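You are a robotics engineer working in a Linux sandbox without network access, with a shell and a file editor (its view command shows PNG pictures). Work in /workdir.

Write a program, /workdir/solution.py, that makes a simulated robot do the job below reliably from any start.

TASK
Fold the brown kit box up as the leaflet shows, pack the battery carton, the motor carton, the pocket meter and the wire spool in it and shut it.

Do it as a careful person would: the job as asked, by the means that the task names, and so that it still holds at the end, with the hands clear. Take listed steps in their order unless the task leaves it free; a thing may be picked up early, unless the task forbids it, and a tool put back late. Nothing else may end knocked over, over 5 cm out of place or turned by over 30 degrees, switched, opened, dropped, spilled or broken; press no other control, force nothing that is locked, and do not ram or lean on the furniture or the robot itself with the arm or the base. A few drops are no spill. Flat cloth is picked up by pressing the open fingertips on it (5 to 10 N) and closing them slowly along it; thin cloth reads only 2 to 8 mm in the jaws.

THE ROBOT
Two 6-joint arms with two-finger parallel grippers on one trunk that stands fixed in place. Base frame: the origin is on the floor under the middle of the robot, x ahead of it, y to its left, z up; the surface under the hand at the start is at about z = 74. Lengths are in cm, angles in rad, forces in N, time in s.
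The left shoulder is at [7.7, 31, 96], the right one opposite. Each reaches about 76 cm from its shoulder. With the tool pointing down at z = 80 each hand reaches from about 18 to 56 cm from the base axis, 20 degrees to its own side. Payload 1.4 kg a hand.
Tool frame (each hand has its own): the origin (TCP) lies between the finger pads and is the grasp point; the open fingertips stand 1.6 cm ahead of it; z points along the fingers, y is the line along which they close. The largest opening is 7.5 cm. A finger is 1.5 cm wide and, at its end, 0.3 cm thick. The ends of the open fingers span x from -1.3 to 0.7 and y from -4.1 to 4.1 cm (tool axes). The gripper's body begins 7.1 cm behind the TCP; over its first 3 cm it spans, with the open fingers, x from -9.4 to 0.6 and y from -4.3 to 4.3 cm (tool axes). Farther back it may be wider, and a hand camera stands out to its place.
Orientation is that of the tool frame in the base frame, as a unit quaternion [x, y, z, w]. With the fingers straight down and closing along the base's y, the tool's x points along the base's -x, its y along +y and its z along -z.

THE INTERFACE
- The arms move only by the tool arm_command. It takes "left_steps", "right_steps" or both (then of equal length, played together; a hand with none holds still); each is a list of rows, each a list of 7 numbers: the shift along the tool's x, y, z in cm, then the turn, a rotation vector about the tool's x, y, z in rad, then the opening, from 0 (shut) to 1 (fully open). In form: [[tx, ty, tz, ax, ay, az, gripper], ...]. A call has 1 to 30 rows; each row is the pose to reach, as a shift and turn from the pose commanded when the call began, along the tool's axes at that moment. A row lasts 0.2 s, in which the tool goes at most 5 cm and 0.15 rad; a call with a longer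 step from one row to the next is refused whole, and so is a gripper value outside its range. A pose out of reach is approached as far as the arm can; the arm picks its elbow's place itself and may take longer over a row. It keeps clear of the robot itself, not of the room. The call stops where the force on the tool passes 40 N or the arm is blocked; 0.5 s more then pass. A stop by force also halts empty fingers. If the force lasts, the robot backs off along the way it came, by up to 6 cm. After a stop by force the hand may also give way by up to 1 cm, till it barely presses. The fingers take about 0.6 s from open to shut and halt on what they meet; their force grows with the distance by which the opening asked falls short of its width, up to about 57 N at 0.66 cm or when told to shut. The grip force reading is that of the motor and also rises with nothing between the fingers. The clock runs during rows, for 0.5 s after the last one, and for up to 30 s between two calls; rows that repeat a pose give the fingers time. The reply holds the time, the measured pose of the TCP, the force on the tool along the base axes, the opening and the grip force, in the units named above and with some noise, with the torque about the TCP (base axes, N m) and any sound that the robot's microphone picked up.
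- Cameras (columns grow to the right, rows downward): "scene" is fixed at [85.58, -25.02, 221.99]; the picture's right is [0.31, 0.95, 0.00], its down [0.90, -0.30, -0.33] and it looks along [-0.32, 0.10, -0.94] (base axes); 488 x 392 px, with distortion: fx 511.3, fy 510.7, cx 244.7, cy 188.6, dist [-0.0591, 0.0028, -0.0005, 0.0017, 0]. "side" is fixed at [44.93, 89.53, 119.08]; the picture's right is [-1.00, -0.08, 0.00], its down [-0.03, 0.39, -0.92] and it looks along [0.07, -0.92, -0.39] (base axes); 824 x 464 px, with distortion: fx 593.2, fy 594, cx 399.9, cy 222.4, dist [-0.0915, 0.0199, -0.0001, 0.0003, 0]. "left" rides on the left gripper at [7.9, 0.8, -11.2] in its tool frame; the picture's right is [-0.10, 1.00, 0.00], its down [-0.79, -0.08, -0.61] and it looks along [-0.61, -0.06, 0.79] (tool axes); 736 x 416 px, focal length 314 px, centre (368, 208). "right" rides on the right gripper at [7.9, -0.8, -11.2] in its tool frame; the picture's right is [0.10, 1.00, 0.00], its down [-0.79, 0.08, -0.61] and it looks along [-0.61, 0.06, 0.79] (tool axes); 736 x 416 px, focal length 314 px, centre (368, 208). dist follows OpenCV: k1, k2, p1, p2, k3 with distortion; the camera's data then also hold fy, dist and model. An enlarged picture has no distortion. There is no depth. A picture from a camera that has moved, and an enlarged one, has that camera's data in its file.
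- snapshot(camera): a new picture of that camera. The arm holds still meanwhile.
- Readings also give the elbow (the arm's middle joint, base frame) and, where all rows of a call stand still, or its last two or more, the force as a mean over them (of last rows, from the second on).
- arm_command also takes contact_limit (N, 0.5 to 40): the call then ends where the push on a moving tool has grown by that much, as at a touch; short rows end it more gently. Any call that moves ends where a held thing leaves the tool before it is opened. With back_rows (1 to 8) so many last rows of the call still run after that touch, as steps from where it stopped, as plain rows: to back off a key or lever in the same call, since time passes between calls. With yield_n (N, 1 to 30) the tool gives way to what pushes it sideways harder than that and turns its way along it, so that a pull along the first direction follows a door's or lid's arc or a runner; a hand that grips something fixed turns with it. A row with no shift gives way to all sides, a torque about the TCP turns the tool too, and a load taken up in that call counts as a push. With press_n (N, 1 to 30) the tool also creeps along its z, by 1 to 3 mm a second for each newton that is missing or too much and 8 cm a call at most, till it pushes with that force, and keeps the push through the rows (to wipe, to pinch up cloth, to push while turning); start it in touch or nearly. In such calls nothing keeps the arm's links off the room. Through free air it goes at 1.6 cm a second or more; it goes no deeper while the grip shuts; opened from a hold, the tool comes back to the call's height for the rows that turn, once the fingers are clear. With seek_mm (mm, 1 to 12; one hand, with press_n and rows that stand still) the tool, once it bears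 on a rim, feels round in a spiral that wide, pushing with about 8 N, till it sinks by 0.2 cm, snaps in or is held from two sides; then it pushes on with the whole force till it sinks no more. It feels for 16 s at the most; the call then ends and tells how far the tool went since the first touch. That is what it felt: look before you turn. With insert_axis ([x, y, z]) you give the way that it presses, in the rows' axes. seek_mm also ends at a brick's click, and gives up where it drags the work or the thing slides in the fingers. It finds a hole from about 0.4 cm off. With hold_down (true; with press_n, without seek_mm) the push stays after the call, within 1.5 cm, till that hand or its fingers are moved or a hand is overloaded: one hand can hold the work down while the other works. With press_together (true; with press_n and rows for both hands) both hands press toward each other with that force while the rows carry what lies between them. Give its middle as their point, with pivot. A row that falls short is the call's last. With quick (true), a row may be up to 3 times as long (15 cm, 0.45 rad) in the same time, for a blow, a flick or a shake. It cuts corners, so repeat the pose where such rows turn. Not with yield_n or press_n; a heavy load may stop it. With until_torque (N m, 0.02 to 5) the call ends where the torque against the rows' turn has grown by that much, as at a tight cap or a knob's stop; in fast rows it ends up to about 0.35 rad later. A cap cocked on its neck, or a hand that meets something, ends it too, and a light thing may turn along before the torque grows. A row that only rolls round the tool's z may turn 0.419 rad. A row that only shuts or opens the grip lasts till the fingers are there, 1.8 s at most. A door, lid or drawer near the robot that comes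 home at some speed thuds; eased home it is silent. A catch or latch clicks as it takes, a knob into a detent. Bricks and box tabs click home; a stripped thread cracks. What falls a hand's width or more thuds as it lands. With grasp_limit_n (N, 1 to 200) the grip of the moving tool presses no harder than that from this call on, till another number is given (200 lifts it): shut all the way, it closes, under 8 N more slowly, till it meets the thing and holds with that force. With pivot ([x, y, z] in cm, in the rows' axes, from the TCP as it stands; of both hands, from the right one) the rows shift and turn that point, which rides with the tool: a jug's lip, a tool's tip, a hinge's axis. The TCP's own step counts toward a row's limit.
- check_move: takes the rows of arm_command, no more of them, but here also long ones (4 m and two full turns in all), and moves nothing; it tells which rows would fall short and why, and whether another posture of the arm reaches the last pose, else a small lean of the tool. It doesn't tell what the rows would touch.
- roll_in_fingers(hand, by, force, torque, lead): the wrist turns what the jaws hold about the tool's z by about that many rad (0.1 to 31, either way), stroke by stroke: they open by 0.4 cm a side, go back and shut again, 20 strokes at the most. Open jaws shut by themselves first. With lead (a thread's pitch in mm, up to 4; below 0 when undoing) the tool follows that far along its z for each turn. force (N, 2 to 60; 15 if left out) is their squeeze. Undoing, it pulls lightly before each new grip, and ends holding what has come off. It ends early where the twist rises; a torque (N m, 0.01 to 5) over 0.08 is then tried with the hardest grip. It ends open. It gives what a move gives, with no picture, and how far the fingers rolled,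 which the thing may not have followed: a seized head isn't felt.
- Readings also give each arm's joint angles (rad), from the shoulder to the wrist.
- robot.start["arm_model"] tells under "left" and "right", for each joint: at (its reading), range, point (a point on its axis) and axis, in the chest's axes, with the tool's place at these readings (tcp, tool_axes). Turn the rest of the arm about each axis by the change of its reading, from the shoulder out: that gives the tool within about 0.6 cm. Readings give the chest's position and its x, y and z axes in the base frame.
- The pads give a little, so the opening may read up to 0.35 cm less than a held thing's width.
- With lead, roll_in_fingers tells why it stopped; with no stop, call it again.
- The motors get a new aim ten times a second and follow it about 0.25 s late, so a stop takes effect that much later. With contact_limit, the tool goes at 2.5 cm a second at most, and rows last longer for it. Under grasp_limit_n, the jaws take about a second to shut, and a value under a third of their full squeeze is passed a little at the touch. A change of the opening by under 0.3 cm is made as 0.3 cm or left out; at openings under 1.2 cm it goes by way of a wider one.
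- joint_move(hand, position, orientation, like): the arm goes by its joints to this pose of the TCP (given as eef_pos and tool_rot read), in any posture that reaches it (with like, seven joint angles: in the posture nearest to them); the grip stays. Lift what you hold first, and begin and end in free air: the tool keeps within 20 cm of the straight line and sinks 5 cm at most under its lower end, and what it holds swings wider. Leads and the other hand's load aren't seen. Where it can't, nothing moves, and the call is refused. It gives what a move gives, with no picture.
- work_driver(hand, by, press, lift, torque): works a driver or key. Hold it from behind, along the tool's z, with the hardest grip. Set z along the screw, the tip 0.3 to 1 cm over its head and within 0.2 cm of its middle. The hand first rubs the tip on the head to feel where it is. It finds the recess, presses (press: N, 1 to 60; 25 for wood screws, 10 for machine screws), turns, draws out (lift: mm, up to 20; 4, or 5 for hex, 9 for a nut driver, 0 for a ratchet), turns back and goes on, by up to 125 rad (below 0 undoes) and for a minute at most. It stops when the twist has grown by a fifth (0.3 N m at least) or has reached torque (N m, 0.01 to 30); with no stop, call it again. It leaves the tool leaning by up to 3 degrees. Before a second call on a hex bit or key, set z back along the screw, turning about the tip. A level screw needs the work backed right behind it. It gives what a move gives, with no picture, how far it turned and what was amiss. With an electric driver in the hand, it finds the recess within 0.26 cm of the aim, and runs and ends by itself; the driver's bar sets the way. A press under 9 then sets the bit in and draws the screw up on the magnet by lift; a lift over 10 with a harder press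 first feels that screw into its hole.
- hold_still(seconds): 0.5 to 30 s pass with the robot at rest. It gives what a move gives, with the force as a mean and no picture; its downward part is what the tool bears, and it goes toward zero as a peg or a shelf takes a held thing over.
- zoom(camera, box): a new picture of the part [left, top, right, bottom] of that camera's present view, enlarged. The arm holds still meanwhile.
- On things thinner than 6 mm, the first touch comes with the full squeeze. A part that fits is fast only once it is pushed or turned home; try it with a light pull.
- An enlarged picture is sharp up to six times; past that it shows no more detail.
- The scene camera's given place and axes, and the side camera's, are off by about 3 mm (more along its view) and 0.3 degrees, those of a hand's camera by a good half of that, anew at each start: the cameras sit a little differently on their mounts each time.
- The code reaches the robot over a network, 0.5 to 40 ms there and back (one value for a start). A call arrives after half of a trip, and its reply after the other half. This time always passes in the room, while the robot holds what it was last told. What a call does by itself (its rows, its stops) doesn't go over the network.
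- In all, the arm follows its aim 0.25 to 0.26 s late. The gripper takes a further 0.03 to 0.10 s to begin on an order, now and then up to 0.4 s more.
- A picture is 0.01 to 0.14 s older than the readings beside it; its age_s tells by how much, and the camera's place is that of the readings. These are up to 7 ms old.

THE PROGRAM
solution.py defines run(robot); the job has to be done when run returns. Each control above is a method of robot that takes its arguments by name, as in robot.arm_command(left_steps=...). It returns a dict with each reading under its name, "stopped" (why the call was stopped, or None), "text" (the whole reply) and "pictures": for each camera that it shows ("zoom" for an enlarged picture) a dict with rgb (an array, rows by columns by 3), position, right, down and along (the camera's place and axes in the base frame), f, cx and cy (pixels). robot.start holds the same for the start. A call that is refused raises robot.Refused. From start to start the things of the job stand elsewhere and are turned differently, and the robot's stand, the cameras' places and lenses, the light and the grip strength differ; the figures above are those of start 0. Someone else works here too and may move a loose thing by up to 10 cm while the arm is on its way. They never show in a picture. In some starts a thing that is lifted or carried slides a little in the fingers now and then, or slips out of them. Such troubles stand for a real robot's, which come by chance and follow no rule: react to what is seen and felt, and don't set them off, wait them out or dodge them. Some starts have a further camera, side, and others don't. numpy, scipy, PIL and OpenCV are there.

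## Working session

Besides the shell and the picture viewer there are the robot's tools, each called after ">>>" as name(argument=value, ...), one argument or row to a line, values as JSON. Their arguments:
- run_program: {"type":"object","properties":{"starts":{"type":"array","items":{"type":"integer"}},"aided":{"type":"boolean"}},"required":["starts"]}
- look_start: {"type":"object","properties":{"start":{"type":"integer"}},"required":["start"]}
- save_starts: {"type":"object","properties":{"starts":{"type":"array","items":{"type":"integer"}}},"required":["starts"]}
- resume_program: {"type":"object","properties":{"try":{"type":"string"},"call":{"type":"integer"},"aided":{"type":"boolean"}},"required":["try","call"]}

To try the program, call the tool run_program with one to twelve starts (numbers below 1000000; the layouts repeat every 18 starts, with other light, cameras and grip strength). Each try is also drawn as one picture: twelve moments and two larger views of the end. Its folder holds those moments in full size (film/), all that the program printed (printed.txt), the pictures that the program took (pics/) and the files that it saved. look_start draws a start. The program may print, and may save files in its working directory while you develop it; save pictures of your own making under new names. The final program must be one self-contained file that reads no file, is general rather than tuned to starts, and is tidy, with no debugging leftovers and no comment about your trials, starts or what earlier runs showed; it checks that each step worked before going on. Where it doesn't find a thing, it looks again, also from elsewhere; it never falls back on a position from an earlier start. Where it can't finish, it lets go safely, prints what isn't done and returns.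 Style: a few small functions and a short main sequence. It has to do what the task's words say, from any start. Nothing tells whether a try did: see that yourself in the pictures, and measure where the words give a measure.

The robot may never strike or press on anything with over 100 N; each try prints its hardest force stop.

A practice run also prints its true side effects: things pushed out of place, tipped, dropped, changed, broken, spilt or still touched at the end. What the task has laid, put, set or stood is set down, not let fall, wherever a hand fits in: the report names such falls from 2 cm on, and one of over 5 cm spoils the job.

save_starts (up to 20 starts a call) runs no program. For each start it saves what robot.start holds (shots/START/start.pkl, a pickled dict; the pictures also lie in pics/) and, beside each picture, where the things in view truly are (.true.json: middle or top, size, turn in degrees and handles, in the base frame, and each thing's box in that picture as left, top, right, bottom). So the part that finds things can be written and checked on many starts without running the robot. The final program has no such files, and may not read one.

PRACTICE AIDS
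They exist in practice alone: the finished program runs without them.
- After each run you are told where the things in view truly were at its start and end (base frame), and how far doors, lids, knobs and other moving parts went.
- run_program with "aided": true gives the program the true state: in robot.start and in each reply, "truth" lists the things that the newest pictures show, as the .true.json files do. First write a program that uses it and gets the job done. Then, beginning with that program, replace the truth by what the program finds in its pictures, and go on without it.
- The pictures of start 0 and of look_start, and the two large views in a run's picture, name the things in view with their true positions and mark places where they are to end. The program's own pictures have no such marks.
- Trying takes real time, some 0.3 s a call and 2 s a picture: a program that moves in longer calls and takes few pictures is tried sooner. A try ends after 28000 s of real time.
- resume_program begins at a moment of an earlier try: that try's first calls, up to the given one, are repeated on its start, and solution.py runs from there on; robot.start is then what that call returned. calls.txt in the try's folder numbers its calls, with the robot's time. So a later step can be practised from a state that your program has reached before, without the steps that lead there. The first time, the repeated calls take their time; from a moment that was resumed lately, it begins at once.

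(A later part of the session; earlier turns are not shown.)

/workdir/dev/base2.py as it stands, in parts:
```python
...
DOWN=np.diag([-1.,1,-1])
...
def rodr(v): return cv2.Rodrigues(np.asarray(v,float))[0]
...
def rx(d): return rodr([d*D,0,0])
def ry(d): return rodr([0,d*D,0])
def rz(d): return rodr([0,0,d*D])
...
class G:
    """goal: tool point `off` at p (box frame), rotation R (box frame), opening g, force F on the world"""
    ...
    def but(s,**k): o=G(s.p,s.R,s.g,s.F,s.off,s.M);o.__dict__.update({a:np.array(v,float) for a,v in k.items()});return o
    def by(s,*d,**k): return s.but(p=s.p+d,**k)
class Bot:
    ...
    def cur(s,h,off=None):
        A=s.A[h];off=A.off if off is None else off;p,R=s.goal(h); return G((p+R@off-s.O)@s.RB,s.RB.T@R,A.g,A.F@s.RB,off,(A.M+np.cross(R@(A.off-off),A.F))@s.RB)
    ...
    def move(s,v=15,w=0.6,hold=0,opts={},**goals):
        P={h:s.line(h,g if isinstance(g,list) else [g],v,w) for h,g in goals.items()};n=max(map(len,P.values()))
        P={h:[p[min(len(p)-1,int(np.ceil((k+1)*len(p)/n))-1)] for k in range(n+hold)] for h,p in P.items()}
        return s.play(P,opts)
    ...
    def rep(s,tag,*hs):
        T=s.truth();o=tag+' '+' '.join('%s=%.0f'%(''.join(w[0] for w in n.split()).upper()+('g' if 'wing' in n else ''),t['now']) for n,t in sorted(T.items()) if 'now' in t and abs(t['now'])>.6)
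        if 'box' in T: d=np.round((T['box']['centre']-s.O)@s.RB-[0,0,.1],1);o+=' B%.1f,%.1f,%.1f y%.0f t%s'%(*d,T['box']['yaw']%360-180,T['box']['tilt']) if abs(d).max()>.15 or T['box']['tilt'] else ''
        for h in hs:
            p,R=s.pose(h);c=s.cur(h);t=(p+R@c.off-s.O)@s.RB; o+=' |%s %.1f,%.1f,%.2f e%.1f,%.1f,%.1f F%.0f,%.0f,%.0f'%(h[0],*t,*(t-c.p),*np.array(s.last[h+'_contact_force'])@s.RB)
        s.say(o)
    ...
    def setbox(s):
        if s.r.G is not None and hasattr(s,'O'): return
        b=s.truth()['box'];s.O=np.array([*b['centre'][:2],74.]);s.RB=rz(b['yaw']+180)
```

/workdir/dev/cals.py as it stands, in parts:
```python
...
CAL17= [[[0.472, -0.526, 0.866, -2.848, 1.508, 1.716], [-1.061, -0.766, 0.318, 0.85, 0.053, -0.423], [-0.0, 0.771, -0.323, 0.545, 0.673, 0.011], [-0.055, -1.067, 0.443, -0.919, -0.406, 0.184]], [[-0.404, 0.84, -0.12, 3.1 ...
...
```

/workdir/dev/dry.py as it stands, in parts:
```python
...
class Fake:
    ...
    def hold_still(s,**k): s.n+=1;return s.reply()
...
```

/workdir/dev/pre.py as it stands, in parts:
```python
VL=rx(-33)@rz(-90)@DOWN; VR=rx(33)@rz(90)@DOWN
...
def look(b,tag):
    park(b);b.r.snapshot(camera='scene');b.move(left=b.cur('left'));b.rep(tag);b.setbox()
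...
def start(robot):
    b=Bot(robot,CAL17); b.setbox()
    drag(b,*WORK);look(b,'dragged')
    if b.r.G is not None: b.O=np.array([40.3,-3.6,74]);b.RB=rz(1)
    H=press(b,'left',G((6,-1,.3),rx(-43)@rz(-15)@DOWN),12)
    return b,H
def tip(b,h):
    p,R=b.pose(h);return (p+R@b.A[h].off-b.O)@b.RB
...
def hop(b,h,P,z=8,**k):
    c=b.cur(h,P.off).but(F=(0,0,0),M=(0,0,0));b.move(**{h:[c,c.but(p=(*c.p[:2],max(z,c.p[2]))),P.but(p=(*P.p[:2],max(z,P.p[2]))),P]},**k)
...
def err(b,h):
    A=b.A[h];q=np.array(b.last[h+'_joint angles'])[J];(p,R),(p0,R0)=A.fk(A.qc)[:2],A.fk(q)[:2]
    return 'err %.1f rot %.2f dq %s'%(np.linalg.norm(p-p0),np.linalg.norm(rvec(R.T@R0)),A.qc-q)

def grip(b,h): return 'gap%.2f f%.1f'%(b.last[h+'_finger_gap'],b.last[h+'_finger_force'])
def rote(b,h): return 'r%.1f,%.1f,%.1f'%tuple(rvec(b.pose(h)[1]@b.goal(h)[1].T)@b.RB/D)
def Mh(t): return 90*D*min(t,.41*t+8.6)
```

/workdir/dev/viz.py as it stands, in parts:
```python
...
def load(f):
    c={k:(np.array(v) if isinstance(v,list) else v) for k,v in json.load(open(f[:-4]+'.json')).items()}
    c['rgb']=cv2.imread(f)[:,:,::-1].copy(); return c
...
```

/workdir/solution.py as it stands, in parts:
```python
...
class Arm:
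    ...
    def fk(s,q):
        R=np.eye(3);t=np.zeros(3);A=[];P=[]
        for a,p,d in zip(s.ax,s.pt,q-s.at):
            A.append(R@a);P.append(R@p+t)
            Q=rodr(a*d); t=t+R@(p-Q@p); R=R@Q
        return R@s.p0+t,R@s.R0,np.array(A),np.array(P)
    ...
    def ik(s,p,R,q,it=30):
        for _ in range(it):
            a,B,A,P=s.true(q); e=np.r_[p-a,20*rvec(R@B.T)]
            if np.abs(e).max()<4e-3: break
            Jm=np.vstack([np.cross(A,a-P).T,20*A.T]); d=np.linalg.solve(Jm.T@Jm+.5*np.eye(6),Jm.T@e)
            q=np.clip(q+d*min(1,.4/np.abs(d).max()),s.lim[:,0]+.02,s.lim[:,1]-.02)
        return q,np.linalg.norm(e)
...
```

```bash
cd /workdir; cat > tmp/blk.py <<'E'
import sys,pickle,runpy,os,numpy as np,glob
d=glob.glob('/workdir/runs/%s*'%sys.argv[1])[0];rec=pickle.load(open(d+'/rec.pkl','rb'))
ns=runpy.run_path(d+'/solution.py');os.chdir('/workdir/tmp')
J=ns['J'];A={h:ns['Arm'](rec[0]['arm_model'],h,np.zeros((4,6))) for h in('left','right')}
class P:
    Refused=Exception;G=None;start=rec[0];n=0;rec=[0]
    def live(s): return False
    def __getattr__(s,name):
        def f(**k):
            s.n+=1;r=rec[s.n]
            if name=='arm_command':
                for h,a in A.items():
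                    if h+'_steps' not in k: continue
                    rows=k[h+'_steps'];p0,R0=a.fk(a.q)[:2];st=r['stopped'];n=int(st.split('row ')[1].split()[0]) if st else len(rows)
                    for w in rows[:n]: p,R=p0+R0@w[:3],R0@ns['rodr'](w[3:6]);a.q,e=a.ik(p,R,a.q)
                    q=np.array(r[h+'_joint angles'])[J];pm,Rm=a.fk(q)[:2];e=np.linalg.norm(p-pm)
                    if e>7.5 or st: print(s.n,h[0],'rows',n,len(rows),'err%.1f'%e,(p-pm).round(1),'rot%.2f'%np.linalg.norm(ns['rvec'](R.T@Rm)),(a.q-q).round(2),'mv%.1f'%np.linalg.norm(p-p0),'F%.0f'%np.linalg.norm(r[h+'_contact_force']),st and st[25:60])
                    if st: a.q=q
            return r
        return f
try: ns['main'](P())
except Exception as e: print(type(e),str(e)[:60])
E
for r in 032 035 037; do echo $r; python3 tmp/blk.py $r | tail -14; done
```

```text
032
33 r rows 3 3 err9.6 [-2.3 -2.5 -8.9] rot0.11 [ 0.    0.16  0.08 -0.15  0.07 -0.  ] mv0.5 F31 None
34 r rows 3 3 err9.9 [-2.3 -2.7 -9.2] rot0.12 [-0.    0.17  0.08 -0.16  0.08 -0.  ] mv0.5 F32 None
35 r rows 3 3 err11.3 [ -1.9  -3.  -10.7] rot0.12 [-0.    0.19  0.09 -0.21  0.1  -0.  ] mv0.5 F2 and): the arm was blocked (hand on 
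49 r rows 3 3 err7.7 [ 0.4 -4.5 -6.2] rot0.37 [ 0.    0.04  0.03 -0.22  0.3  -0.09] mv0.5 F27 None
50 r rows 3 3 err8.2 [ 0.5 -4.9 -6.5] rot0.39 [-0.    0.05  0.02 -0.23  0.31 -0.1 ] mv0.5 F28 None
51 r rows 3 3 err8.6 [ 0.7 -5.2 -6.9] rot0.42 [-0.    0.05  0.02 -0.25  0.33 -0.1 ] mv0.5 F29 None
52 r rows 3 3 err9.1 [ 0.7 -5.4 -7.2] rot0.44 [ 0.    0.05  0.03 -0.27  0.35 -0.11] mv0.5 F30 None
53 r rows 3 3 err9.5 [ 0.9 -5.8 -7.5] rot0.46 [ 0.    0.06  0.03 -0.28  0.36 -0.11] mv0.5 F31 None
54 r rows 3 3 err10.0 [ 1.  -6.1 -7.8] rot0.48 [-0.    0.06  0.03 -0.3   0.38 -0.12] mv0.5 F34 None
55 r rows 3 3 err10.5 [ 1.1 -6.5 -8.2] rot0.50 [-0.    0.07  0.03 -0.31  0.4  -0.13] mv0.5 F35 None
56 r rows 3 3 err10.9 [ 1.3 -6.8 -8.4] rot0.53 [-0.    0.07  0.03 -0.33  0.42 -0.13] mv0.5 F37 None
57 r rows 3 3 err11.4 [ 1.4 -7.2 -8.7] rot0.55 [-0.    0.07  0.03 -0.34  0.43 -0.13] mv0.5 F37 None
58 r rows 3 3 err11.8 [ 1.6 -7.5 -9. ] rot0.57 [-0.    0.08  0.03 -0.35  0.45 -0.14] mv0.5 F38 None
59 r rows 3 3 err13.9 [  2.3  -8.7 -10.6] rot0.68 [ 0.    0.08  0.03 -0.42  0.53 -0.17] mv0.5 F3 and): the force on the tool passed 
035
21 r rows 2 2 err9.8 [-5.7 -3.  -7.3] rot0.22 [ 0.01  0.12  0.08  0.02  0.01 -0.  ] mv1.1 F23 None
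27 r rows 5 5 err10.0 [-3.4 -2.6 -9.1] rot0.15 [-0.    0.16  0.06 -0.08  0.04 -0.03] mv5.0 F27 None
28 r rows 6 6 err10.0 [-3.7 -2.5 -8.9] rot0.16 [ 0.    0.15  0.07 -0.07  0.04 -0.02] mv0.4 F27 None
29 r rows 2 2 err9.2 [-4.2 -2.7 -7.7] rot0.18 [ 0.    0.13  0.07 -0.03  0.03 -0.01] mv1.6 F23 None
30 r rows 2 2 err9.3 [-4.9 -2.9 -7.4] rot0.20 [ 0.    0.13  0.07  0.    0.02 -0.  ] mv0.9 F23 None
31 r rows 2 2 err9.8 [-5.7 -3.1 -7.3] rot0.23 [ 0.    0.13  0.07  0.03  0.   -0.  ] mv1.1 F22 None
37 r rows 6 6 err11.0 [ -2.7  -0.9 -10.6] rot0.09 [ 0.    0.18  0.08 -0.17 -0.03 -0.02] mv6.4 F31 None
38 r rows 6 6 err10.8 [ -2.6  -0.9 -10.5] rot0.09 [ 0.    0.17  0.09 -0.17 -0.03 -0.02] mv0.4 F30 None
39 r rows 2 2 err9.7 [-3.4 -1.3 -9. ] rot0.12 [ 0.    0.16  0.07 -0.11 -0.03 -0.  ] mv2.0 F28 None
40 r rows 2 2 err9.7 [-4.2 -1.4 -8.6] rot0.15 [ 0.    0.15  0.07 -0.08 -0.05  0.  ] mv1.1 F26 None
41 r rows 2 2 err10.2 [-5.2 -1.9 -8.6] rot0.19 [ 0.    0.15  0.08 -0.05 -0.06  0.01] mv1.2 F27 None
42 r rows 2 2 err10.9 [-6.4 -2.4 -8.5] rot0.25 [ 0.    0.15  0.07  0.01 -0.08  0.02] mv1.6 F27 None
43 r rows 2 2 err12.0 [-7.9 -2.9 -8.6] rot0.30 [ 0.    0.15  0.08  0.05 -0.11  0.03] mv1.6 F27 None
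44 r rows 2 2 err13.1 [-9.2 -3.5 -8.7] rot0.36 [ 0.01  0.14  0.09  0.11 -0.12  0.05] mv1.5 F25 None
037
17 r rows 6 6 err7.6 [-2.7 -0.8 -7.1] rot0.10 [-0.    0.12  0.06 -0.08 -0.03 -0.01] mv1.9 F21 None
18 r rows 6 6 err8.8 [-4.  -1.6 -7.7] rot0.15 [-0.    0.13  0.08 -0.07 -0.03  0.  ] mv2.0 F25 None
19 r rows 5 5 err9.6 [-5.2 -1.7 -7.9] rot0.19 [ 0.    0.14  0.07 -0.02 -0.05  0.01] mv0.9 F22 None
20 r rows 4 4 err11.6 [-8.  -3.1 -7.9] rot0.30 [-0.    0.13  0.08  0.07 -0.08  0.02] mv3.4 F25 None
21 r rows 10 10 err15.0 [-10.7  -4.9  -9.3] rot0.46 [-0.    0.11  0.08  0.26 -0.11  0.05] mv3.0 F2 hand): the arm was blocked (hand on
<class 'RuntimeError'> short
```

```bash
cd /workdir; cat > dev/h3.py <<'E'
def side(b,h,s,y,k,top):
    m=1 if h=='right' else -1;name='left side' if s>0 else 'right side'
    def jaw(f,gap,a,P,M=0,shut=None):
        R=ry(-s*f)@rx(m*(5+k*max(f-10,0)))@rz(m*90)@DOWN
        return G((s*(8.65-a),y,.28),R,(gap if shut is None else shut)/7.5,-P*Z+(s>0)*P*np.clip(f/150,0,.2)*X,(.4,s*m*gap/2,1.8),-s*M*Y)
    def go(tag,g,lim=None,hold=1,**k):
        b.move(**{h:g},hold=hold,opts=dict(grasp_limit_n=lim) if lim else {},**k);b.rep(tag+' '+grip(b,h)+' '+rote(b,h)+' '+err(b,h)[:8],h)
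    hop(b,h,jaw(10 if s>0 else 0,7,1.1,0).by(0,0,1.5),z=7 if s<0 else 3);b.move(**{h:jaw(-2,7,1.1,0).by(0,0,.8)})
    go('down',[jaw(-2,7,1.1,2,-7),jaw(-2,7,1.1,16,-55)],v=4)
    go('close',[jaw(-2.5,g,1.1-(7-g)*.45,16,-8*g) for g in(6.6,6.2,5.8,5.4,5.1)],30,1)
    go('tight',[jaw(-3,5.1,.3,26,-35),jaw(-3,5.1,.3,26,-25,4)],17,3)
    go('lift',jaw(9,5,.2,26,18,4),w=.2,hold=0)
    go('f20',jaw(20,4.8,0,23,28,4),24,w=.3,hold=0)
    go('f40',jaw(40,4.8,0,14,40,4),w=.4,hold=0)
    f=40
    for n in range(3):
        gap=b.last[h+'_finger_gap']
        go('open',[jaw(f,gap,0,10,0),jaw(f,6,0,8),jaw(0,6,0,8)])
        go('shut',[jaw(0,6,0,18),jaw(0,3,0,18,0,0)],24,5);gap=b.last[h+'_finger_gap']
        for f in(20,40,top):
            t=f+np.arccos(np.clip((gap-.2)/4.8,0,1))/D
            go('f%d'%f,jaw(f,gap,0,12,Mh(t),0),45,w=.4,hold=0);gap=b.last[h+'_finger_gap']
        b.last=b.r.hold_still(seconds=3 if gap<1 else .5);b.rep('held',h)
        if gap<1: break
    go('back',jaw(0,gap,0,8,0,0));go('open',jaw(0,3,0,3));go('up',jaw(10*(s>0),3,0,0).by(0,0,5.5))
def main(robot):
    b,H=start(robot)
    hop(b,'left',G((-3,33,12),VL))
    side(b,'right',1,-6,.2,56)
    b.setbox()
    side(b,'right',-1,6,.85,52)
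E
./mk h3 17 020 12 | tail -3
```

```text
plateR min 4.7 at call 40; calls under: []
tableL min -3.9 at call 12; calls under: [12 13]
tableR min -7.1 at call 18; calls under: [ 2  3  4  5 16 17 18 19 20 21 22 23]
```

>>> resume_program(
  try="020_start17",
  call=12,
  aided=true,
)

```text
start 17: the program ran to its end; ended at 94 s after 35 calls; force stops 0; side effects: none; picture: runs/038_start17/film.png
truly, at the start (base frame, cm): brown kit box middle [40.8, 5.0, 74.1], turned -178.0 degrees; battery carton middle [63.6, 24.4, 74.8], turned -121.0 degrees; brown kit box inside top [40.9, 4.9, 74.3], turned -178.0 degrees; motor carton middle [29.4, 28.1, 75.1], turned -89.0 degrees; pocket meter middle [60.7, 7.6, 75.0], turned 176.0 degrees; wire spool middle [37.8, 31.6, 75.0], turned 59.0 degrees; brown kit box right back ear middle [30.1, -6.8, 74.1], turned to 0.0 degrees (shut 90.0, open 0.0); brown kit box right side middle [29.8, 4.7, 74.1], turned to 0.0 degrees (shut 90.0, open 0.0); brown kit box right front ear middle [29.5, 16.5, 74.1], turned to -0.0 degrees (shut 90.0, open 0.0); brown kit box inner wall middle [40.4, 22.0, 74.1], turned to 0.0 degrees (shut 90.0, open 0.0); brown kit box wall top middle [40.5, 19.3, 74.1], turned to -0.0 degrees (shut 90.0, open 0.0); brown kit box front wall middle [40.5, 16.6, 74.1], turned to -0.0 degrees (shut 90.0, open 0.0); brown kit box back wall middle [41.2, -6.5, 74.1], turned to -0.0 degrees (shut 90.0, open 0.0); brown kit box right lid wing middle [31.4, -18.2, 74.1], turned to 0.0 degrees (shut 90.0, open 0.0); brown kit box lid middle [41.5, -17.6, 74.1], turned to 0.0 degrees (shut 90.0, open 0.0); brown kit box left front ear middle [51.6, 17.1, 74.1], turned to -0.0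 degrees (shut 90.0, open 0.0)
truly, at the end (base frame, cm): brown kit box middle [38.8, -2.3, 74.1], turned -179.0 degrees; battery carton middle [63.6, 24.4, 74.8], turned -121.0 degrees; brown kit box inside top [38.8, -2.5, 74.3], turned -179.0 degrees; motor carton middle [29.4, 28.1, 75.1], turned -89.0 degrees; pocket meter middle [60.7, 7.6, 75.0], turned 176.0 degrees; wire spool middle [37.8, 31.6, 75.0], turned 59.0 degrees; brown kit box right side middle [29.8, -2.5, 76.5], turned to 81.9 degrees (shut 90.0, open 0.0); brown kit box right front ear middle [28.5, 9.0, 76.4], turned to -23.0 degrees (shut 90.0, open 0.0); brown kit box front wall middle [38.6, 9.2, 74.5], turned to 9.2 degrees (shut 90.0, open 0.0); brown kit box wall top middle [38.6, 11.9, 75.0], turned to 0.8 degrees (shut 90.0, open 0.0); brown kit box inner wall middle [38.5, 14.6, 75.5], turned to 0.6 degrees (shut 90.0, open 0.0); brown kit box right back ear middle [29.8, -14.0, 76.5], turned to -5.5 degrees (shut 90.0, open 0.0); brown kit box back wall middle [39.0, -13.9, 74.2], turned to 0.5 degrees (shut 90.0, open 0.0); brown kit box left side middle [49.9, -2.2, 74.2], turned to 0.1 degrees (shut 90.0, open 0.0); brown kit box left front ear middle [49.7, 9.6, 74.5], turned to 7.2 degrees (shut 90.0, open 0.0); brown kit box left back ear middle [50.1, -13.7, 74.2], turned to 0.1 degrees (shut 90.0, open 0.0)
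truly, parts that move: brown kit box right back ear turns from 90 (shut) to 0 (open) degrees: 0 at the start, -18.9 to 0.3 on the way, -5.5 at the end; brown kit box right side turns from 90 (shut) to 0 (open) degrees: 0 at the start, 0 to 144.6 on the way, 81.9 at the end; brown kit box right front ear turns from 90 (shut) to 0 (open) degrees: -0 at the start, -56.8 to 0.2 on the way, -23 at the end; brown kit box inner wall turns from 90 (shut) to 0 (open) degrees: 0 at the start, 0 to 0.6 on the way, 0.6 at the end; brown kit box wall top turns from 90 (shut) to 0 (open) degrees: -0 at the start, -0 to 0.8 on the way, 0.8 at the end; brown kit box front wall turns from 90 (shut) to 0 (open) degrees: -0 at the start, -0 to 27.1 on the way, 9.2 at the end; brown kit box back wall turns from 90 (shut) to 0 (open) degrees: -0 at the start, -2.2 to 0.5 on the way, 0.5 at the end; brown kit box right lid wing turns from 90 (shut) to 0 (open) degrees: 0 at the start, 0 to 0.1 on the way, 0.1 at the end
```

```bash
cd /workdir; ./L
```

```text
/workdir/runs/038_start17
#16 down gap7.00 f0.6 r0.2,0.3,0.0 err 5.9   |r 7.3,-5.9,0.10 e-0.2,0.1,-0.2 F1,1,15
#17 close gap5.08 f0.9 r0.0,-0.8,0.1 err 6.0  LS=1 |r 8.7,-5.8,0.06 e0.3,0.2,-0.2 F2,1,15
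#18 tight gap5.05 f13.9 r0.3,-0.7,0.2 err 9.2  LS=1 |r 8.6,-5.8,-0.06 e0.3,0.2,-0.3 F-2,-1,25
#19 lift gap5.02 f14.5 r0.8,-0.2,0.1 err 9.0  LS=13 |r 8.6,-5.9,0.02 e0.2,0.1,-0.3 F2,2,24
#20 f20 gap3.99 f0.1 r0.2,-0.4,-0.1 err 8.7   |r 8.9,-5.9,-0.07 e0.2,0.1,-0.3 F-3,1,22
#21 f40 gap3.99 f0.0 r0.5,-0.8,-0.1 err 6.9   |r 9.0,-5.9,0.02 e0.3,0.1,-0.3 F1,1,9
#22 open gap5.97 f0.1 r0.2,-1.5,0.5 err 3.0   |r 9.3,-5.8,0.15 e0.6,0.2,-0.1 F10,6,8
#23 shut gap0.92 f1.9 r0.3,-0.5,0.1 err 6.3  LBE=1 B0.5,0.1,-0.0 y1 t0 |r 8.7,-5.7,0.04 e0.1,0.3,-0.2 F0,-1,18
#24 f20 gap0.00 f38.8 r-0.1,-2.7,-0.2 err 3.7  LBE=1 B0.6,0.1,-0.0 y1 t0 |r 9.8,-5.8,0.10 e1.2,0.2,-0.2 F4,4,6
#25 f40 gap0.00 f38.6 r0.9,-2.5,-0.1 err 5.1  LBE=1 B0.3,-0.1,-0.0 y1 t0 |r 9.7,-5.9,0.32 e1.0,0.1,0.0 F3,2,3
#26 f56 gap0.00 f38.3 r-0.4,-0.6,-0.4 err 5.8  LBE=1 B0.2,-0.1,-0.0 y1 t0 |r 9.2,-6.4,0.30 e0.5,-0.4,0.0 F1,0,7
#27 held LBE=1 B0.2,-0.1,-0.0 y1 t0 |r 9.2,-6.4,0.30 e0.5,-0.4,0.0 F2,-0,6
#28 back gap0.00 f38.3 r-1.1,-1.5,0.5 err 3.0  LBE=1 B0.2,-0.1,-0.0 y1 t0 |r 9.1,-6.3,0.20 e0.5,-0.3,-0.1 F-1,-1,7
#29 open gap3.00 f0.1 r-1.0,0.1,0.2 err 1.0  LBE=1 B-0.3,0.0,-0.0 y1 t0 |r 8.4,-6.3,0.20 e-0.2,-0.3,-0.1 F-13,-6,5
#30 up gap3.00 f0.0 r0.3,-0.3,-0.1 err 0.2  LBE=1 B-0.3,0.0,-0.0 y1 t0 |r 8.9,-6.1,5.76 e0.2,-0.1,-0.0 F2,1,1
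#33 down gap6.93 f0.0 r-0.3,0.1,-0.1 err 4.1  LBE=1 |r -7.5,5.8,0.16 e0.1,-0.2,-0.1 F-4,-3,16
#34 close gap5.21 f5.2 r-0.6,0.2,0.1 err 4.0  LBE=1 B-0.3,0.0,0.1 y1 t0 |r -8.5,5.8,0.13 e-0.1,-0.2,-0.2 F-1,-0,15
#35 tight gap5.18 f12.7 r-1.0,0.8,0.2 err 6.9  LBE=1 B-0.3,0.0,0.1 y1 t0 |r -8.7,5.6,-0.05 e-0.3,-0.4,-0.3 F1,2,24
#36 lift gap5.12 f13.3 r-1.3,-0.6,0.5 err 6.5  LBE=1 RS=12 B-0.3,0.0,-0.0 y1 t0 |r -8.6,5.7,0.01 e-0.1,-0.3,-0.3 F-2,-2,24
#37 f20 gap4.42 f21.1 r-1.2,-0.7,0.7 err 6.0  LBE=1 RS=22 B-0.3,0.0,-0.0 y1 t0 |r -8.7,5.7,0.09 e-0.1,-0.3,-0.2 F0,3,22
#38 f40 gap4.29 f13.6 r-1.0,0.4,-0.0 err 5.0  LBE=1 RS=43 B-0.3,0.0,-0.0 y1 t0 |r -8.8,5.8,0.19 e-0.2,-0.2,-0.1 F-4,-1,14
#39 open gap5.97 f0.0 r-0.3,1.0,0.1 err 2.2  LBE=1 RS=15 B-0.3,0.0,0.1 y1 t0 |r -9.1,6.0,0.24 e-0.4,-0.0,-0.0 F-2,-3,9
#40 shut gap4.46 f21.2 r-0.8,2.1,0.1 err 4.5  LBE=1 RS=13 B-0.4,0.0,0.1 y1 t0 |r -9.8,5.8,0.10 e-1.2,-0.2,-0.2 F-4,-1,19
#41 f20 gap2.18 f33.8 r-0.3,1.2,0.4 err 4.3  LBE=1 RS=44 B-0.2,0.0,-0.0 y1 t0 |r -9.3,6.0,1.31 e-0.7,0.0,1.0 F-5,-3,17
#42 f40 gap1.45 f26.0 r1.0,3.0,-2.6 err 6.7  LBE=1 RS=82 B-0.6,-0.4,-0.0 y-2 t0 |r -9.0,6.4,2.76 e-0.3,0.4,2.5 F5,1,17
#43 f52 gap0.23 f54.0 r-1.6,2.1,-1.3 err 6.2  RBE=-6 RFE=-6 RS=141 B-4.0,-0.4,-0.0 y-3 t0 |r -8.8,6.1,1.66 e-0.1,0.1,1.4 F-0,1,16
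#44 held RBE=-19 RFE=-19 RS=145 B-4.1,-0.5,-0.0 y-3 t0 |r -8.8,6.2,1.41 e-0.2,0.2,1.1 F2,1,13
#45 back gap0.20 f54.3 r5.7,6.4,-1.0 err 6.8  BW=-2 FW=27 LFE=24 RBE=-6 RFE=-57 RS=100 B-3.2,1.7,4.2 y4 t27 |r -11.0,8.3,4.31 e-2.4,2.3,4.0 F-3,-1,25
#46 open gap3.00 f0.1 r0.3,1.1,-0.1 err 0.9  FW=9 LFE=7 RBE=-6 RFE=-23 RS=82 WT=1 B-1.2,1.3,-0.0 y1 t0 |r -9.1,6.2,0.29 e-0.5,0.2,0.0 F2,2,2
#47 up gap3.00 f0.0 r-0.0,0.5,-0.2 err 0.3  FW=9 LFE=7 RBE=-6 RFE=-23 RS=82 WT=1 B-1.2,1.3,-0.0 y1 t0 |r -8.9,6.0,5.53 e-0.2,0.0,-0.2 F0,1,-1
```

```bash
cd /workdir; cat > dev/h3.py <<'E'
def side(b,h,s,y,k,top):
    m=1 if h=='right' else -1;name='left side' if s>0 else 'right side'
    def jaw(f,gap,a,P,M=0,shut=None):
        R=ry(-s*f)@rx(m*(5+k*max(f-10,0)))@rz(m*90)@DOWN
        return G((s*(8.85-a),y,.28),R,(gap if shut is None else shut)/7.5,-P*Z+P*np.clip(f/200,0,.15)*X,(.4,s*m*gap/2,1.8),-s*M*Y)
    def go(tag,g,lim=None,hold=1,**k):
        b.move(**{h:g},hold=hold,opts=dict(grasp_limit_n=lim) if lim else {},**k);b.rep(tag+' '+grip(b,h)+' '+rote(b,h)+' '+err(b,h)[:8],h)
    hop(b,h,jaw(10 if s>0 else 0,7,1.3,0).by(0,0,1.5),z=7 if s<0 else 3);b.move(**{h:jaw(-2,7,1.3,0).by(0,0,.8)})
    b.move(**{h:[jaw(-2,7,1.3,2,-7),jaw(-2,7,1.3,16,-55)]},v=4)
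    go('close',[jaw(-2.5,g,1.3-(7-g)*.5,16,-8*g) for g in(6.6,6.2,5.8,5.4,5,4.6)],30,1)
    go('tight',[jaw(-3,4.6,.1,26,-35),jaw(-3,4.6,.1,26,-25,3.5)],18,3)
    go('lift',jaw(9,4.5,0,26,18,3.5),w=.2,hold=0)
    go('f20',jaw(20,4.5,0,25,28,3.5),w=.3,hold=0)
    go('f35',jaw(35,4.5,0,20,40,3.5),w=.4,hold=0)
    f=35
    for n in range(5):
        b.last=b.r.hold_still(seconds=2);b.rep('held '+grip(b,h),h)
        gap=b.last[h+'_finger_gap']
        go('open',[jaw(f,gap,0,10,0),jaw(f,5.4,0,8),jaw(0,5.4,0,8)])
        go('shut',[jaw(0,5.4,0,22),jaw(0,4,0,22,0,0)],20,6);gap=b.last[h+'_finger_gap']
        if gap<2.5: break
        for f in(25,top-5):
            t=f+np.arccos(np.clip((gap)/4.5,0,1))/D
            go('f%d'%f,jaw(f,gap,0,22-f/6,Mh(t)-Mh(t-f)*.8,0),w=.4,hold=0);gap=b.last[h+'_finger_gap']
    go('grip',jaw(0,.3,0,15,50,0),200,3)
    for f in(25,40,top): go('F%d'%f,jaw(f,.3,0,13,Mh(90+f),0),w=.4,hold=0)
    b.last=b.r.hold_still(seconds=4);b.rep('held',h)
    go('back',[jaw(25,.3,0,10,0,0),jaw(0,.3,0,8,0,0)]);go('open',jaw(0,2,0,3));go('up',jaw(10*(s>0),3,0,0).by(0,0,5.5))
def main(robot):
    b,H=start(robot)
    hop(b,'left',G((-3,33,12),VL))
    side(b,'right',1,-6,.2,56)
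    b.setbox()
    side(b,'right',-1,6,.85,52)
E
./mk h3 17 020 12 | tail -3
```

```text
plateR min 5.1 at call 35; calls under: []
tableL min -3.9 at call 12; calls under: [12 13]
tableR min -7.1 at call 18; calls under: [ 2  3  4  5 16 17 18 19 20 21 23 24]
```

>>> resume_program(
  try="020_start17",
  call=12,
  aided=true,
)

```text
start 17: the program ran to its end; ended at 148 s after 54 calls; force stops 0; side effects: none; picture: runs/039_start17/film.png
truly, at the start (base frame, cm): brown kit box middle [40.8, 5.0, 74.1], turned -178.0 degrees; battery carton middle [63.6, 24.4, 74.8], turned -121.0 degrees; brown kit box inside top [40.9, 4.9, 74.3], turned -178.0 degrees; motor carton middle [29.4, 28.1, 75.1], turned -89.0 degrees; pocket meter middle [60.7, 7.6, 75.0], turned 176.0 degrees; wire spool middle [37.8, 31.6, 75.0], turned 59.0 degrees; brown kit box right back ear middle [30.1, -6.8, 74.1], turned to 0.0 degrees (shut 90.0, open 0.0); brown kit box right side middle [29.8, 4.7, 74.1], turned to 0.0 degrees (shut 90.0, open 0.0); brown kit box right front ear middle [29.5, 16.5, 74.1], turned to -0.0 degrees (shut 90.0, open 0.0); brown kit box inner wall middle [40.4, 22.0, 74.1], turned to 0.0 degrees (shut 90.0, open 0.0); brown kit box wall top middle [40.5, 19.3, 74.1], turned to -0.0 degrees (shut 90.0, open 0.0); brown kit box front wall middle [40.5, 16.6, 74.1], turned to -0.0 degrees (shut 90.0, open 0.0); brown kit box back wall middle [41.2, -6.5, 74.1], turned to -0.0 degrees (shut 90.0, open 0.0); brown kit box right lid wing middle [31.4, -18.2, 74.1], turned to 0.0 degrees (shut 90.0, open 0.0); brown kit box lid middle [41.5, -17.6, 74.1], turned to 0.0 degrees (shut 90.0, open 0.0); brown kit box left front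 ear middle [51.6, 17.1, 74.1], turned to -0.0 degrees (shut 90.0, open 0.0)
truly, at the end (base frame, cm): brown kit box middle [40.4, -3.9, 74.2], turned -179.0 degrees; battery carton middle [63.6, 24.4, 74.8], turned -121.0 degrees; brown kit box inside top [40.4, -4.0, 74.3], turned -179.0 degrees; motor carton middle [29.4, 28.1, 75.1], turned -89.0 degrees; pocket meter middle [60.7, 7.6, 75.0], turned 176.0 degrees; wire spool middle [37.8, 31.6, 75.0], turned 59.0 degrees; brown kit box right front ear middle [30.8, 7.6, 76.5], turned to 1.3 degrees (shut 90.0, open 0.0); brown kit box right side middle [31.0, -4.1, 76.5], turned to 72.1 degrees (shut 90.0, open 0.0); brown kit box front wall middle [40.1, 7.7, 74.2], turned to 0.5 degrees (shut 90.0, open 0.0); brown kit box wall top middle [40.0, 10.4, 74.2], turned to -0.4 degrees (shut 90.0, open 0.0); brown kit box inner wall middle [40.0, 13.1, 74.2], turned to 0.5 degrees (shut 90.0, open 0.0); brown kit box right back ear middle [31.3, -15.6, 76.4], turned to 0.5 degrees (shut 90.0, open 0.0); brown kit box left front ear middle [49.3, 8.1, 76.5], turned to -0.9 degrees (shut 90.0, open 0.0); brown kit box left side middle [49.5, -3.6, 76.5], turned to 78.3 degrees (shut 90.0, open 0.0); brown kit box back wall middle [40.7, -15.4, 74.1], turned to -0.0 degrees (shut 90.0, open 0.0); brown kit box left back ear middle [49.9, -15.1, 76.5], turned to -1.0 degrees (shut 90.0, open 0.0)
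truly, parts that move: brown kit box right back ear turns from 90 (shut) to 0 (open) degrees: 0 at the start, 0 to 3.9 on the way, 0.5 at the end; brown kit box right side turns from 90 (shut) to 0 (open) degrees: 0 at the start, 0 to 126 on the way, 72.1 at the end; brown kit box right front ear turns from 90 (shut) to 0 (open) degrees: -0 at the start, -0 to 2.9 on the way, 1.3 at the end; brown kit box inner wall turns from 90 (shut) to 0 (open) degrees: 0 at the start, 0 to 0.6 on the way, 0.5 at the end; brown kit box wall top turns from 90 (shut) to 0 (open) degrees: -0 at the start, -0.4 to 0.3 on the way, -0.4 at the end; brown kit box front wall turns from 90 (shut) to 0 (open) degrees: -0 at the start, -0.9 to 2.3 on the way, 0.5 at the end; brown kit box back wall turns from 90 (shut) to 0 (open) degrees: -0 at the start, -1.8 to 4.2 on the way, -0 at the end; brown kit box right lid wing turns from 90 (shut) to 0 (open) degrees: 0 at the start, 0 to 0.1 on the way, 0.1 at the end
```

```bash
cd /workdir; ./L
```

```text
/workdir/runs/039_start17
#17 close gap4.69 f3.9 r-0.0,-0.7,-0.0 err 6.1  LS=2 |r 9.1,-6.0,0.13 e0.3,0.0,-0.2 F-0,-1,15
#18 tight gap4.69 f14.0 r0.0,-0.5,0.2 err 9.2  LS=1 |r 9.0,-5.9,-0.05 e0.2,0.1,-0.3 F-2,-1,26
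#19 lift gap4.62 f14.9 r0.2,0.3,0.1 err 9.3  LS=13 |r 8.9,-6.0,0.01 e0.0,-0.0,-0.3 F1,3,24
#20 f20 gap4.46 f15.4 r-0.0,-0.4,-0.0 err 10.2 LS=24 |r 9.0,-6.1,0.13 e0.1,-0.1,-0.1 F0,2,23
#21 f35 gap4.42 f15.6 r-0.6,-0.1,-0.3 err 9.9  LS=39 |r 8.9,-6.2,0.13 e0.0,-0.2,-0.1 F-3,0,18
#22 held gap4.42 f15.0 LS=39 |r 8.9,-6.2,0.13 e0.0,-0.2,-0.1 F-2,0,18
#23 open gap5.41 f0.1 r-0.1,-0.8,0.2 err 2.9  LS=17 |r 9.2,-5.9,0.17 e0.3,0.1,-0.1 F-2,-0,7
#24 shut gap4.39 f15.7 r0.4,-0.9,0.1 err 7.9  LS=14 |r 9.3,-5.9,0.07 e0.4,0.1,-0.2 F3,3,20
#25 f25 gap4.39 f16.0 r-0.3,-0.4,0.1 err 7.9  LS=39 |r 9.0,-6.1,0.17 e0.2,-0.1,-0.1 F-6,-2,17
#26 f51 gap4.03 f15.9 r-0.4,-0.1,-0.1 err 8.4  LS=65 |r 8.9,-6.1,0.28 e0.0,-0.1,0.0 F-7,-0,14
#27 held gap3.89 f16.4 LS=66 |r 9.0,-6.1,0.46 e0.1,-0.1,0.2 F-3,-0,14
#28 open gap5.38 f0.0 r-0.1,-0.5,0.5 err 2.8  LS=35 |r 9.0,-5.9,0.18 e0.2,0.1,-0.1 F5,2,9
#29 shut gap3.14 f5.3 r0.5,0.6,0.1 err 7.6  LS=48 |r 8.5,-5.9,0.01 e-0.3,0.1,-0.3 F-7,-2,22
#30 f25 gap1.52 f7.4 r-0.3,1.7,0.0 err 7.2  LS=95 |r 8.1,-6.0,-0.22 e-0.7,-0.0,-0.5 F2,1,18
#31 f51 gap0.82 f23.6 r-0.5,1.7,-0.5 err 8.1  BW=4 LBE=-5 LS=130 RBE=4 B-0.2,-0.2,0.6 y3 t4 |r 8.5,-6.1,0.06 e-0.3,-0.1,-0.2 F1,5,14
#32 held gap0.82 f22.6 BW=4 LBE=-5 LS=130 RBE=3 B-0.2,-0.3,0.6 y3 t3 |r 8.5,-6.0,0.07 e-0.4,0.0,-0.2 F-1,4,17
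#33 open gap5.35 f0.1 r0.0,-0.1,0.4 err 2.8  LBE=-1 LS=72 RBE=1 B-0.2,-0.2,-0.0 y3 t0 |r 8.9,-5.9,0.22 e0.1,0.1,-0.1 F7,5,7
#34 shut gap0.26 f36.6 r-0.3,3.6,0.4 err 7.3  FW=1 LBE=-1 LS=86 RBE=1 B0.2,-0.0,-0.0 y2 t0 |r 7.3,-5.9,0.09 e-1.6,0.1,-0.2 F-9,-3,22
#35 grip gap0.23 f35.0 r-0.2,-0.8,1.0 err 4.6  FW=1 LBE=-1 LS=91 RBE=1 B0.2,-0.0,-0.0 y2 t0 |r 9.0,-5.9,0.08 e0.2,0.1,-0.2 F1,1,14
#36 F25 gap0.26 f35.0 r-1.3,-1.1,0.1 err 4.4  BW=2 FW=1 LBE=-1 LS=114 RBE=2 B0.2,-0.0,0.4 y2 t2 |r 9.1,-6.0,0.35 e0.3,0.0,0.1 F0,3,11
#37 F40 gap0.30 f39.6 r-2.0,0.7,0.1 err 5.5  BW=4 FW=1 LBE=-4 LS=125 RBE=3 B-0.4,-0.6,0.6 y5 t4 |r 8.7,-6.2,0.36 e-0.2,-0.2,0.1 F2,5,14
#38 F56 gap0.53 f51.1 r-1.8,1.5,-0.0 err 6.9  BW=4 LBE=-6 LFE=-4 LS=137 RBE=4 B-1.2,-0.7,0.7 y8 t4 |r 8.4,-5.6,0.48 e-0.4,0.4,0.2 F-4,3,26
#39 held BW=3 LBE=-6 LFE=-5 LS=137 RBE=3 B-1.1,-0.8,0.5 y9 t3 |r 8.4,-5.7,0.36 e-0.5,0.3,0.1 F-3,6,22
#40 back gap0.23 f35.1 r0.3,-0.3,1.1 err 3.1  LBE=-1 LFE=-1 LS=90 RBE=1 |r 9.0,-5.9,0.41 e0.1,0.1,0.1 F-3,-3,8
#41 open gap1.98 f0.2 r-0.4,1.0,0.4 err 1.0  LBE=-1 LFE=-1 LS=80 RBE=1 |r 8.3,-6.0,0.25 e-0.5,-0.0,-0.0 F-4,0,2
#42 up gap3.04 f0.1 r0.4,-0.2,-0.0 err 0.3  LBE=-1 LFE=-1 LS=80 RBE=1 |r 9.1,-6.0,5.58 e0.3,-0.0,-0.2 F2,0,-1
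#46 close gap4.62 f1.2 r-0.5,-0.2,0.2 err 3.9  LBE=-1 LFE=-1 LS=80 RBE=1 B-0.2,0.1,0.1 y2 t0 |r -8.9,5.8,0.11 e-0.2,-0.2,-0.2 F1,0,14
#47 tight gap4.49 f14.9 r-0.7,0.6,0.2 err 7.0  LBE=-1 LFE=-1 LS=80 RBE=1 B-0.2,0.1,0.1 y2 t0 |r -9.0,5.7,0.01 e-0.2,-0.3,-0.3 F-1,-2,25
#48 lift gap4.49 f14.9 r-1.0,-0.7,0.4 err 6.2  LBE=-1 LFE=-1 LS=80 RBE=1 RS=11 B-0.2,0.1,-0.0 y2 t0 |r -8.9,5.8,0.04 e-0.1,-0.2,-0.2 F-4,-1,24
#49 f20 gap4.42 f16.1 r-1.1,-1.0,0.6 err 6.5  LBE=-1 LFE=-1 LS=80 RBE=1 RS=22 B-0.2,0.1,-0.0 y2 t0 |r -8.7,5.8,0.07 e0.1,-0.2,-0.2 F-7,-1,25
#50 f35 gap4.36 f15.5 r-0.9,-1.1,0.1 err 6.9  LBE=-1 LFE=-1 LS=80 RBE=1 RS=37 B-0.2,0.1,-0.0 y2 t0 |r -8.6,5.8,0.16 e0.2,-0.2,-0.1 F-3,0,19
#51 held gap4.36 f15.6 LBE=-1 LFE=-1 LS=80 RBE=1 RS=37 B-0.2,0.1,-0.0 y2 t0 |r -8.6,5.8,0.18 e0.2,-0.2,-0.1 F-3,0,20
#52 open gap5.38 f0.0 r0.3,0.5,-0.0 err 2.3  LBE=-1 LFE=-1 LS=80 RBE=1 RS=16 |r -8.9,6.0,0.32 e-0.0,-0.0,0.0 F3,3,6
#53 shut gap4.42 f16.6 r-0.8,0.3,0.3 err 5.8  LBE=-1 LFE=-1 LS=80 RBE=1 RS=13 B-0.2,0.1,0.1 y2 t0 |r -9.2,5.8,0.06 e-0.4,-0.2,-0.2 F1,3,19
#54 f25 gap4.32 f15.9 r-0.7,-0.9,-0.5 err 5.3  LBE=-1 LFE=-1 LS=80 RBE=1 RS=42 B-0.2,0.1,-0.0 y2 t0 |r -8.7,6.0,0.28 e0.2,-0.0,0.0 F-7,-3,18
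#55 f47 gap3.70 f15.3 r0.8,-0.6,-0.3 err 6.3  LBE=-1 LFE=-1 LS=80 RBE=1 RS=71 B-0.2,0.1,-0.0 y2 t0 |r -8.4,6.4,0.53 e0.4,0.4,0.2 F5,3,12
#56 held gap3.40 f15.5 LBE=-1 LFE=-1 LS=80 RBE=1 RS=73 B-0.2,0.1,-0.0 y2 t0 |r -8.3,6.4,0.67 e0.5,0.4,0.4 F-4,-1,15
#57 open gap5.38 f0.2 r0.9,-0.4,0.1 err 2.6  LBE=-1 LFE=-1 LS=80 RBE=1 RS=39 |r -8.5,6.4,0.18 e0.3,0.4,-0.1 F1,1,7
#58 shut gap2.48 f4.3 r0.1,-2.3,0.6 err 6.6  LBE=-1 LFE=-1 LS=80 RBE=1 RS=56 |r -7.8,6.3,0.09 e1.1,0.3,-0.2 F0,-1,18
#59 grip gap0.20 f54.0 r0.1,-1.0,0.6 err 5.0  LBE=-1 LFE=-1 LS=80 RBE=1 RFE=1 RS=88 |r -8.4,6.2,0.09 e0.4,0.2,-0.2 F-1,-1,14
#60 F25 gap0.23 f53.8 r-6.0,-4.8,0.8 err 3.6  LBE=-1 LFE=-1 LS=79 RBE=1 RFE=2 RS=108 B0.2,-2.0,-0.0 y-1 t0 |r -7.9,4.7,0.15 e1.0,-1.3,-0.1 F-5,1,14
#61 F40 gap0.26 f54.5 r-13.8,-8.6,2.3 err 4.8  BW=1 LBE=-1 LFE=-1 LS=79 RFE=3 RS=117 B0.5,-4.6,0.1 y-7 t1 |r -6.8,3.0,0.34 e2.0,-3.0,0.1 F8,8,18
#62 F52 gap0.36 f53.9 r-19.1,-10.2,5.7 err 5.7  FW=-1 LBE=-1 LFE=-1 LS=79 RFE=3 RS=123 B0.2,-6.6,0.1 y-13 t0 |r -6.6,1.7,0.25 e2.2,-4.3,-0.0 F5,5,24
#63 held LBE=-1 LFE=-1 LS=79 RFE=1 RS=126 B0.1,-6.7,-0.0 y-13 t0 |r -6.7,1.7,0.21 e2.2,-4.3,-0.1 F6,1,22
#64 back gap0.20 f54.7 r1.6,-2.0,-0.5 err 3.2  BW=-2 FW=2 LBE=-1 LFE=-1 LS=78 RFE=2 RS=88 B0.8,-0.1,0.4 y0 t2 |r -7.5,6.4,0.55 e1.3,0.4,0.3 F5,3,6
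#65 open gap1.98 f0.4 r0.7,-2.1,0.0 err 1.6  LBE=-1 LFE=-1 LS=78 RFE=1 RS=72 B0.6,-0.1,-0.0 y1 t0 |r -7.7,6.3,0.27 e1.1,0.3,-0.0 F3,1,2
#66 up gap2.97 f0.0 r-0.2,-0.1,-0.2 err 0.4  LBE=-1 LFE=-1 LS=78 RFE=1 RS=72 B0.2,-0.2,0.1 y1 t0 |r -8.8,5.7,5.53 e0.0,-0.3,-0.2 F-5,-6,-0
```

```bash
cd /workdir; cat >> dev/pre.py <<'E'
def go(b,h,tag,g,lim=None,hold=0,**k):
    b.move(**{h:g},hold=hold,opts=dict(grasp_limit_n=lim) if lim else {},**k)
    if tag: b.rep(tag+' '+grip(b,h)+' '+rote(b,h)+' '+err(b,h)[:8],h)
    return b.last[h+'_finger_gap']
def wait(b,t): b.last=b.r.hold_still(seconds=t)
class Crease:
    def __init__(s,b,h,at,out,L,R0,lean): s.__dict__.update(locals());s.at=np.array([*at,.28]);s.out=np.array(out,float);s.ax=np.cross(out,Z);s.tip=R0[:,0]*np.sign(R0[:,0]@np.cross(R0[:,1],Z))*0
    def jaw(s,f,gap,P,M=0,shut=None,a=0,tilt=5):
        R=rodr(s.ax*f*D)@s.R0@ry(tilt)
        return G(s.at-a*s.out,R,(gap if shut is None else shut)/7.5,-P*Z+P*np.clip(f/200,0,.15)*s.lean,(.4 if tilt>0 else -.2,-np.sign(s.R0[:,1]@s.out)*gap/2,1.8),M*s.ax)
    def lift(s,top=35,z=7):
        b,h,jaw,L=s.b,s.h,s.jaw,s.L;W=L+2.5
        hop(b,h,jaw(8,W,0,a=1.3).by(0,0,1.5),z=z);b.move(**{h:jaw(-2,W,0,a=1.3).by(0,0,.8)})
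        b.move(**{h:[jaw(-2,W,2,-W,a=1.3),jaw(-2,W,16,-8*W,a=1.3)]},v=4)
        go(b,h,'close',[jaw(-2.5,W-d,16,-8*(W-d),a=1.3-d/2) for d in np.arange(.4,2.5,.4)],30,1)
        go(b,h,'',[jaw(-3,L,26,-35),jaw(-3,L,26,-25,L-1)],18,3)
        go(b,h,'f20',[jaw(9,L,26,18,L-1),jaw(20,L,24,28,L-1)],w=.25)
        gap=go(b,h,'top',jaw(top,L,20,40,L-1),w=.4);wait(b,3)
        go(b,h,'open',[jaw(top,gap,10),jaw(top,L+.9,8),jaw(0,L+.9,8)])
    def fold(s,top,tilt,k):
        b,h,jaw,L=s.b,s.h,s.jaw,s.L
        for n in range(3):
            gap=go(b,h,'shut',[jaw(0,L+.9,22),jaw(0,L-.5,22,0,0)],20,8 if n else 3)
            if gap<L-1.6: break
            t=47+np.arccos(min(gap/L,1))/D;gap=go(b,h,'f47',[jaw(25,gap,18,25,0,tilt=5+15*k),jaw(47,gap,14,Mh(t)-15,0,tilt=5+37*k)],w=.4);wait(b,3)
            go(b,h,'open',[jaw(47,gap,10,tilt=5+37*k),jaw(47,L+.9,8,tilt=5+37*k),jaw(0,L+.9,8)])
        go(b,h,'tilt',[jaw(0,gap,10,0,gap+1),jaw(0,gap+1,10,tilt=tilt)])
        go(b,h,'grip',[jaw(0,gap+1,18,tilt=tilt),jaw(0,.3,18,45,0,tilt=tilt)],200,3)
        for f in(25,45,top): go(b,h,'F%d'%f,jaw(f,.3,13,Mh(90+f)*.9,0,tilt=tilt),w=.4)
        wait(b,4);b.rep('held',h)
        go(b,h,'',[jaw(25,.3,10,25,0,tilt=tilt),jaw(0,.3,8,0,0,tilt=tilt),jaw(0,2,3,tilt=tilt)]);go(b,h,'up',jaw(5,3,0,tilt=max(tilt,15)).by(0,0,5.5))
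def sides(b):
    hop(b,'left',G((-3,33,12),VL))
    c=Crease(b,'right',(8.85,-4),X,4.5,rz(90)@DOWN,X);c.lift(z=3);c.fold(62,10,.1)
    b.setbox()
    c=Crease(b,'right',(-8.85,6),-X,4.5,rz(90)@DOWN,X);c.lift();c.fold(54,42,.85)
E
cat > dev/h4.py <<'E'
def main(robot):
    b,H=start(robot);sides(b)
    look(b,'sides')
E
python3 -c "
exec(open('dev/base2.py').read());print(rz(90)@DOWN@ry(20),rx(20)@rz(90)@DOWN)"; ./mk h4 17 020 12 | tail -5
```

```text
[[-0.   -1.   -0.  ]
 [-0.94  0.   -0.34]
 [ 0.34  0.   -0.94]] [[-0.   -1.    0.  ]
 [-0.94  0.    0.34]
 [-0.34  0.   -0.94]]
plateR min 11.0 at call 1; calls under: []
tableL min -3.9 at call 12; calls under: [12 13]
tableR min -0.4 at call 2; calls under: [2 3 4 5]
Traceback (most recent call last):
RuntimeError: IK short right 1.61 [ 0.55  1.56  0.1   1.52  1.59 -1.06] at [ 7.55 -4.    1.08]
```

```bash
cd /workdir; sed -i 's/@s.R0@ry(tilt)/@s.R0@ry(-tilt)/' dev/pre.py; cat >> dev/pre.py <<'E'
def drag2(b,x,y,yaw):
    P=G((0,-5,.3),DOWN,1);hop(b,'right',P.by(0,0,1),z=4);b.move(right=P.but(F=(0,0,-10)),v=4)
    O,RB=np.array([x,y,74.]),rz(yaw);E=P.but(p=(O+RB@P.p-b.O)@b.RB,R=b.RB.T@RB@DOWN,F=(0,0,-10))
    d=(E.p-P.p)/np.linalg.norm(E.p-P.p)*3.5;b.move(right=[P.but(F=E.F+d),E.but(F=E.F+d)],v=5,hold=1);b.rep('d','right')
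    c=b.cur('right').but(p=tip(b,'right')*[1,1,0]+.3*Z,F=(0,0,-2));b.move(right=[c,c.by(0,0,3,F=(0,0,0))],v=6)
def start2(robot):
    b=Bot(robot,CAL17); b.setbox()
    drag2(b,37,-6,0);look(b,'dragged')
    if b.r.G is not None: b.O=np.array([37,-6,74.]);b.RB=rz(0)
    return b
E
cat > dev/h4.py <<'E'
def main(robot):
    b=start2(robot);sides(b)
    look(b,'sides')
E
./mk h4 17 | tail -7
```

```text
L finger [34. 24. 97.  1.] R wrist [34.  9. 97.  3.]
arm-arm min 10.8 at call 27; calls under: []
plateL min 11.4 at call 45; calls under: []
plateR min 2.2 at call 29; calls under: []
tableL min 14.4 at call 8; calls under: []
tableR min -5.9 at call 13; calls under: [ 2  3 11 12 13 14 15 17 18 19 20 21]
```

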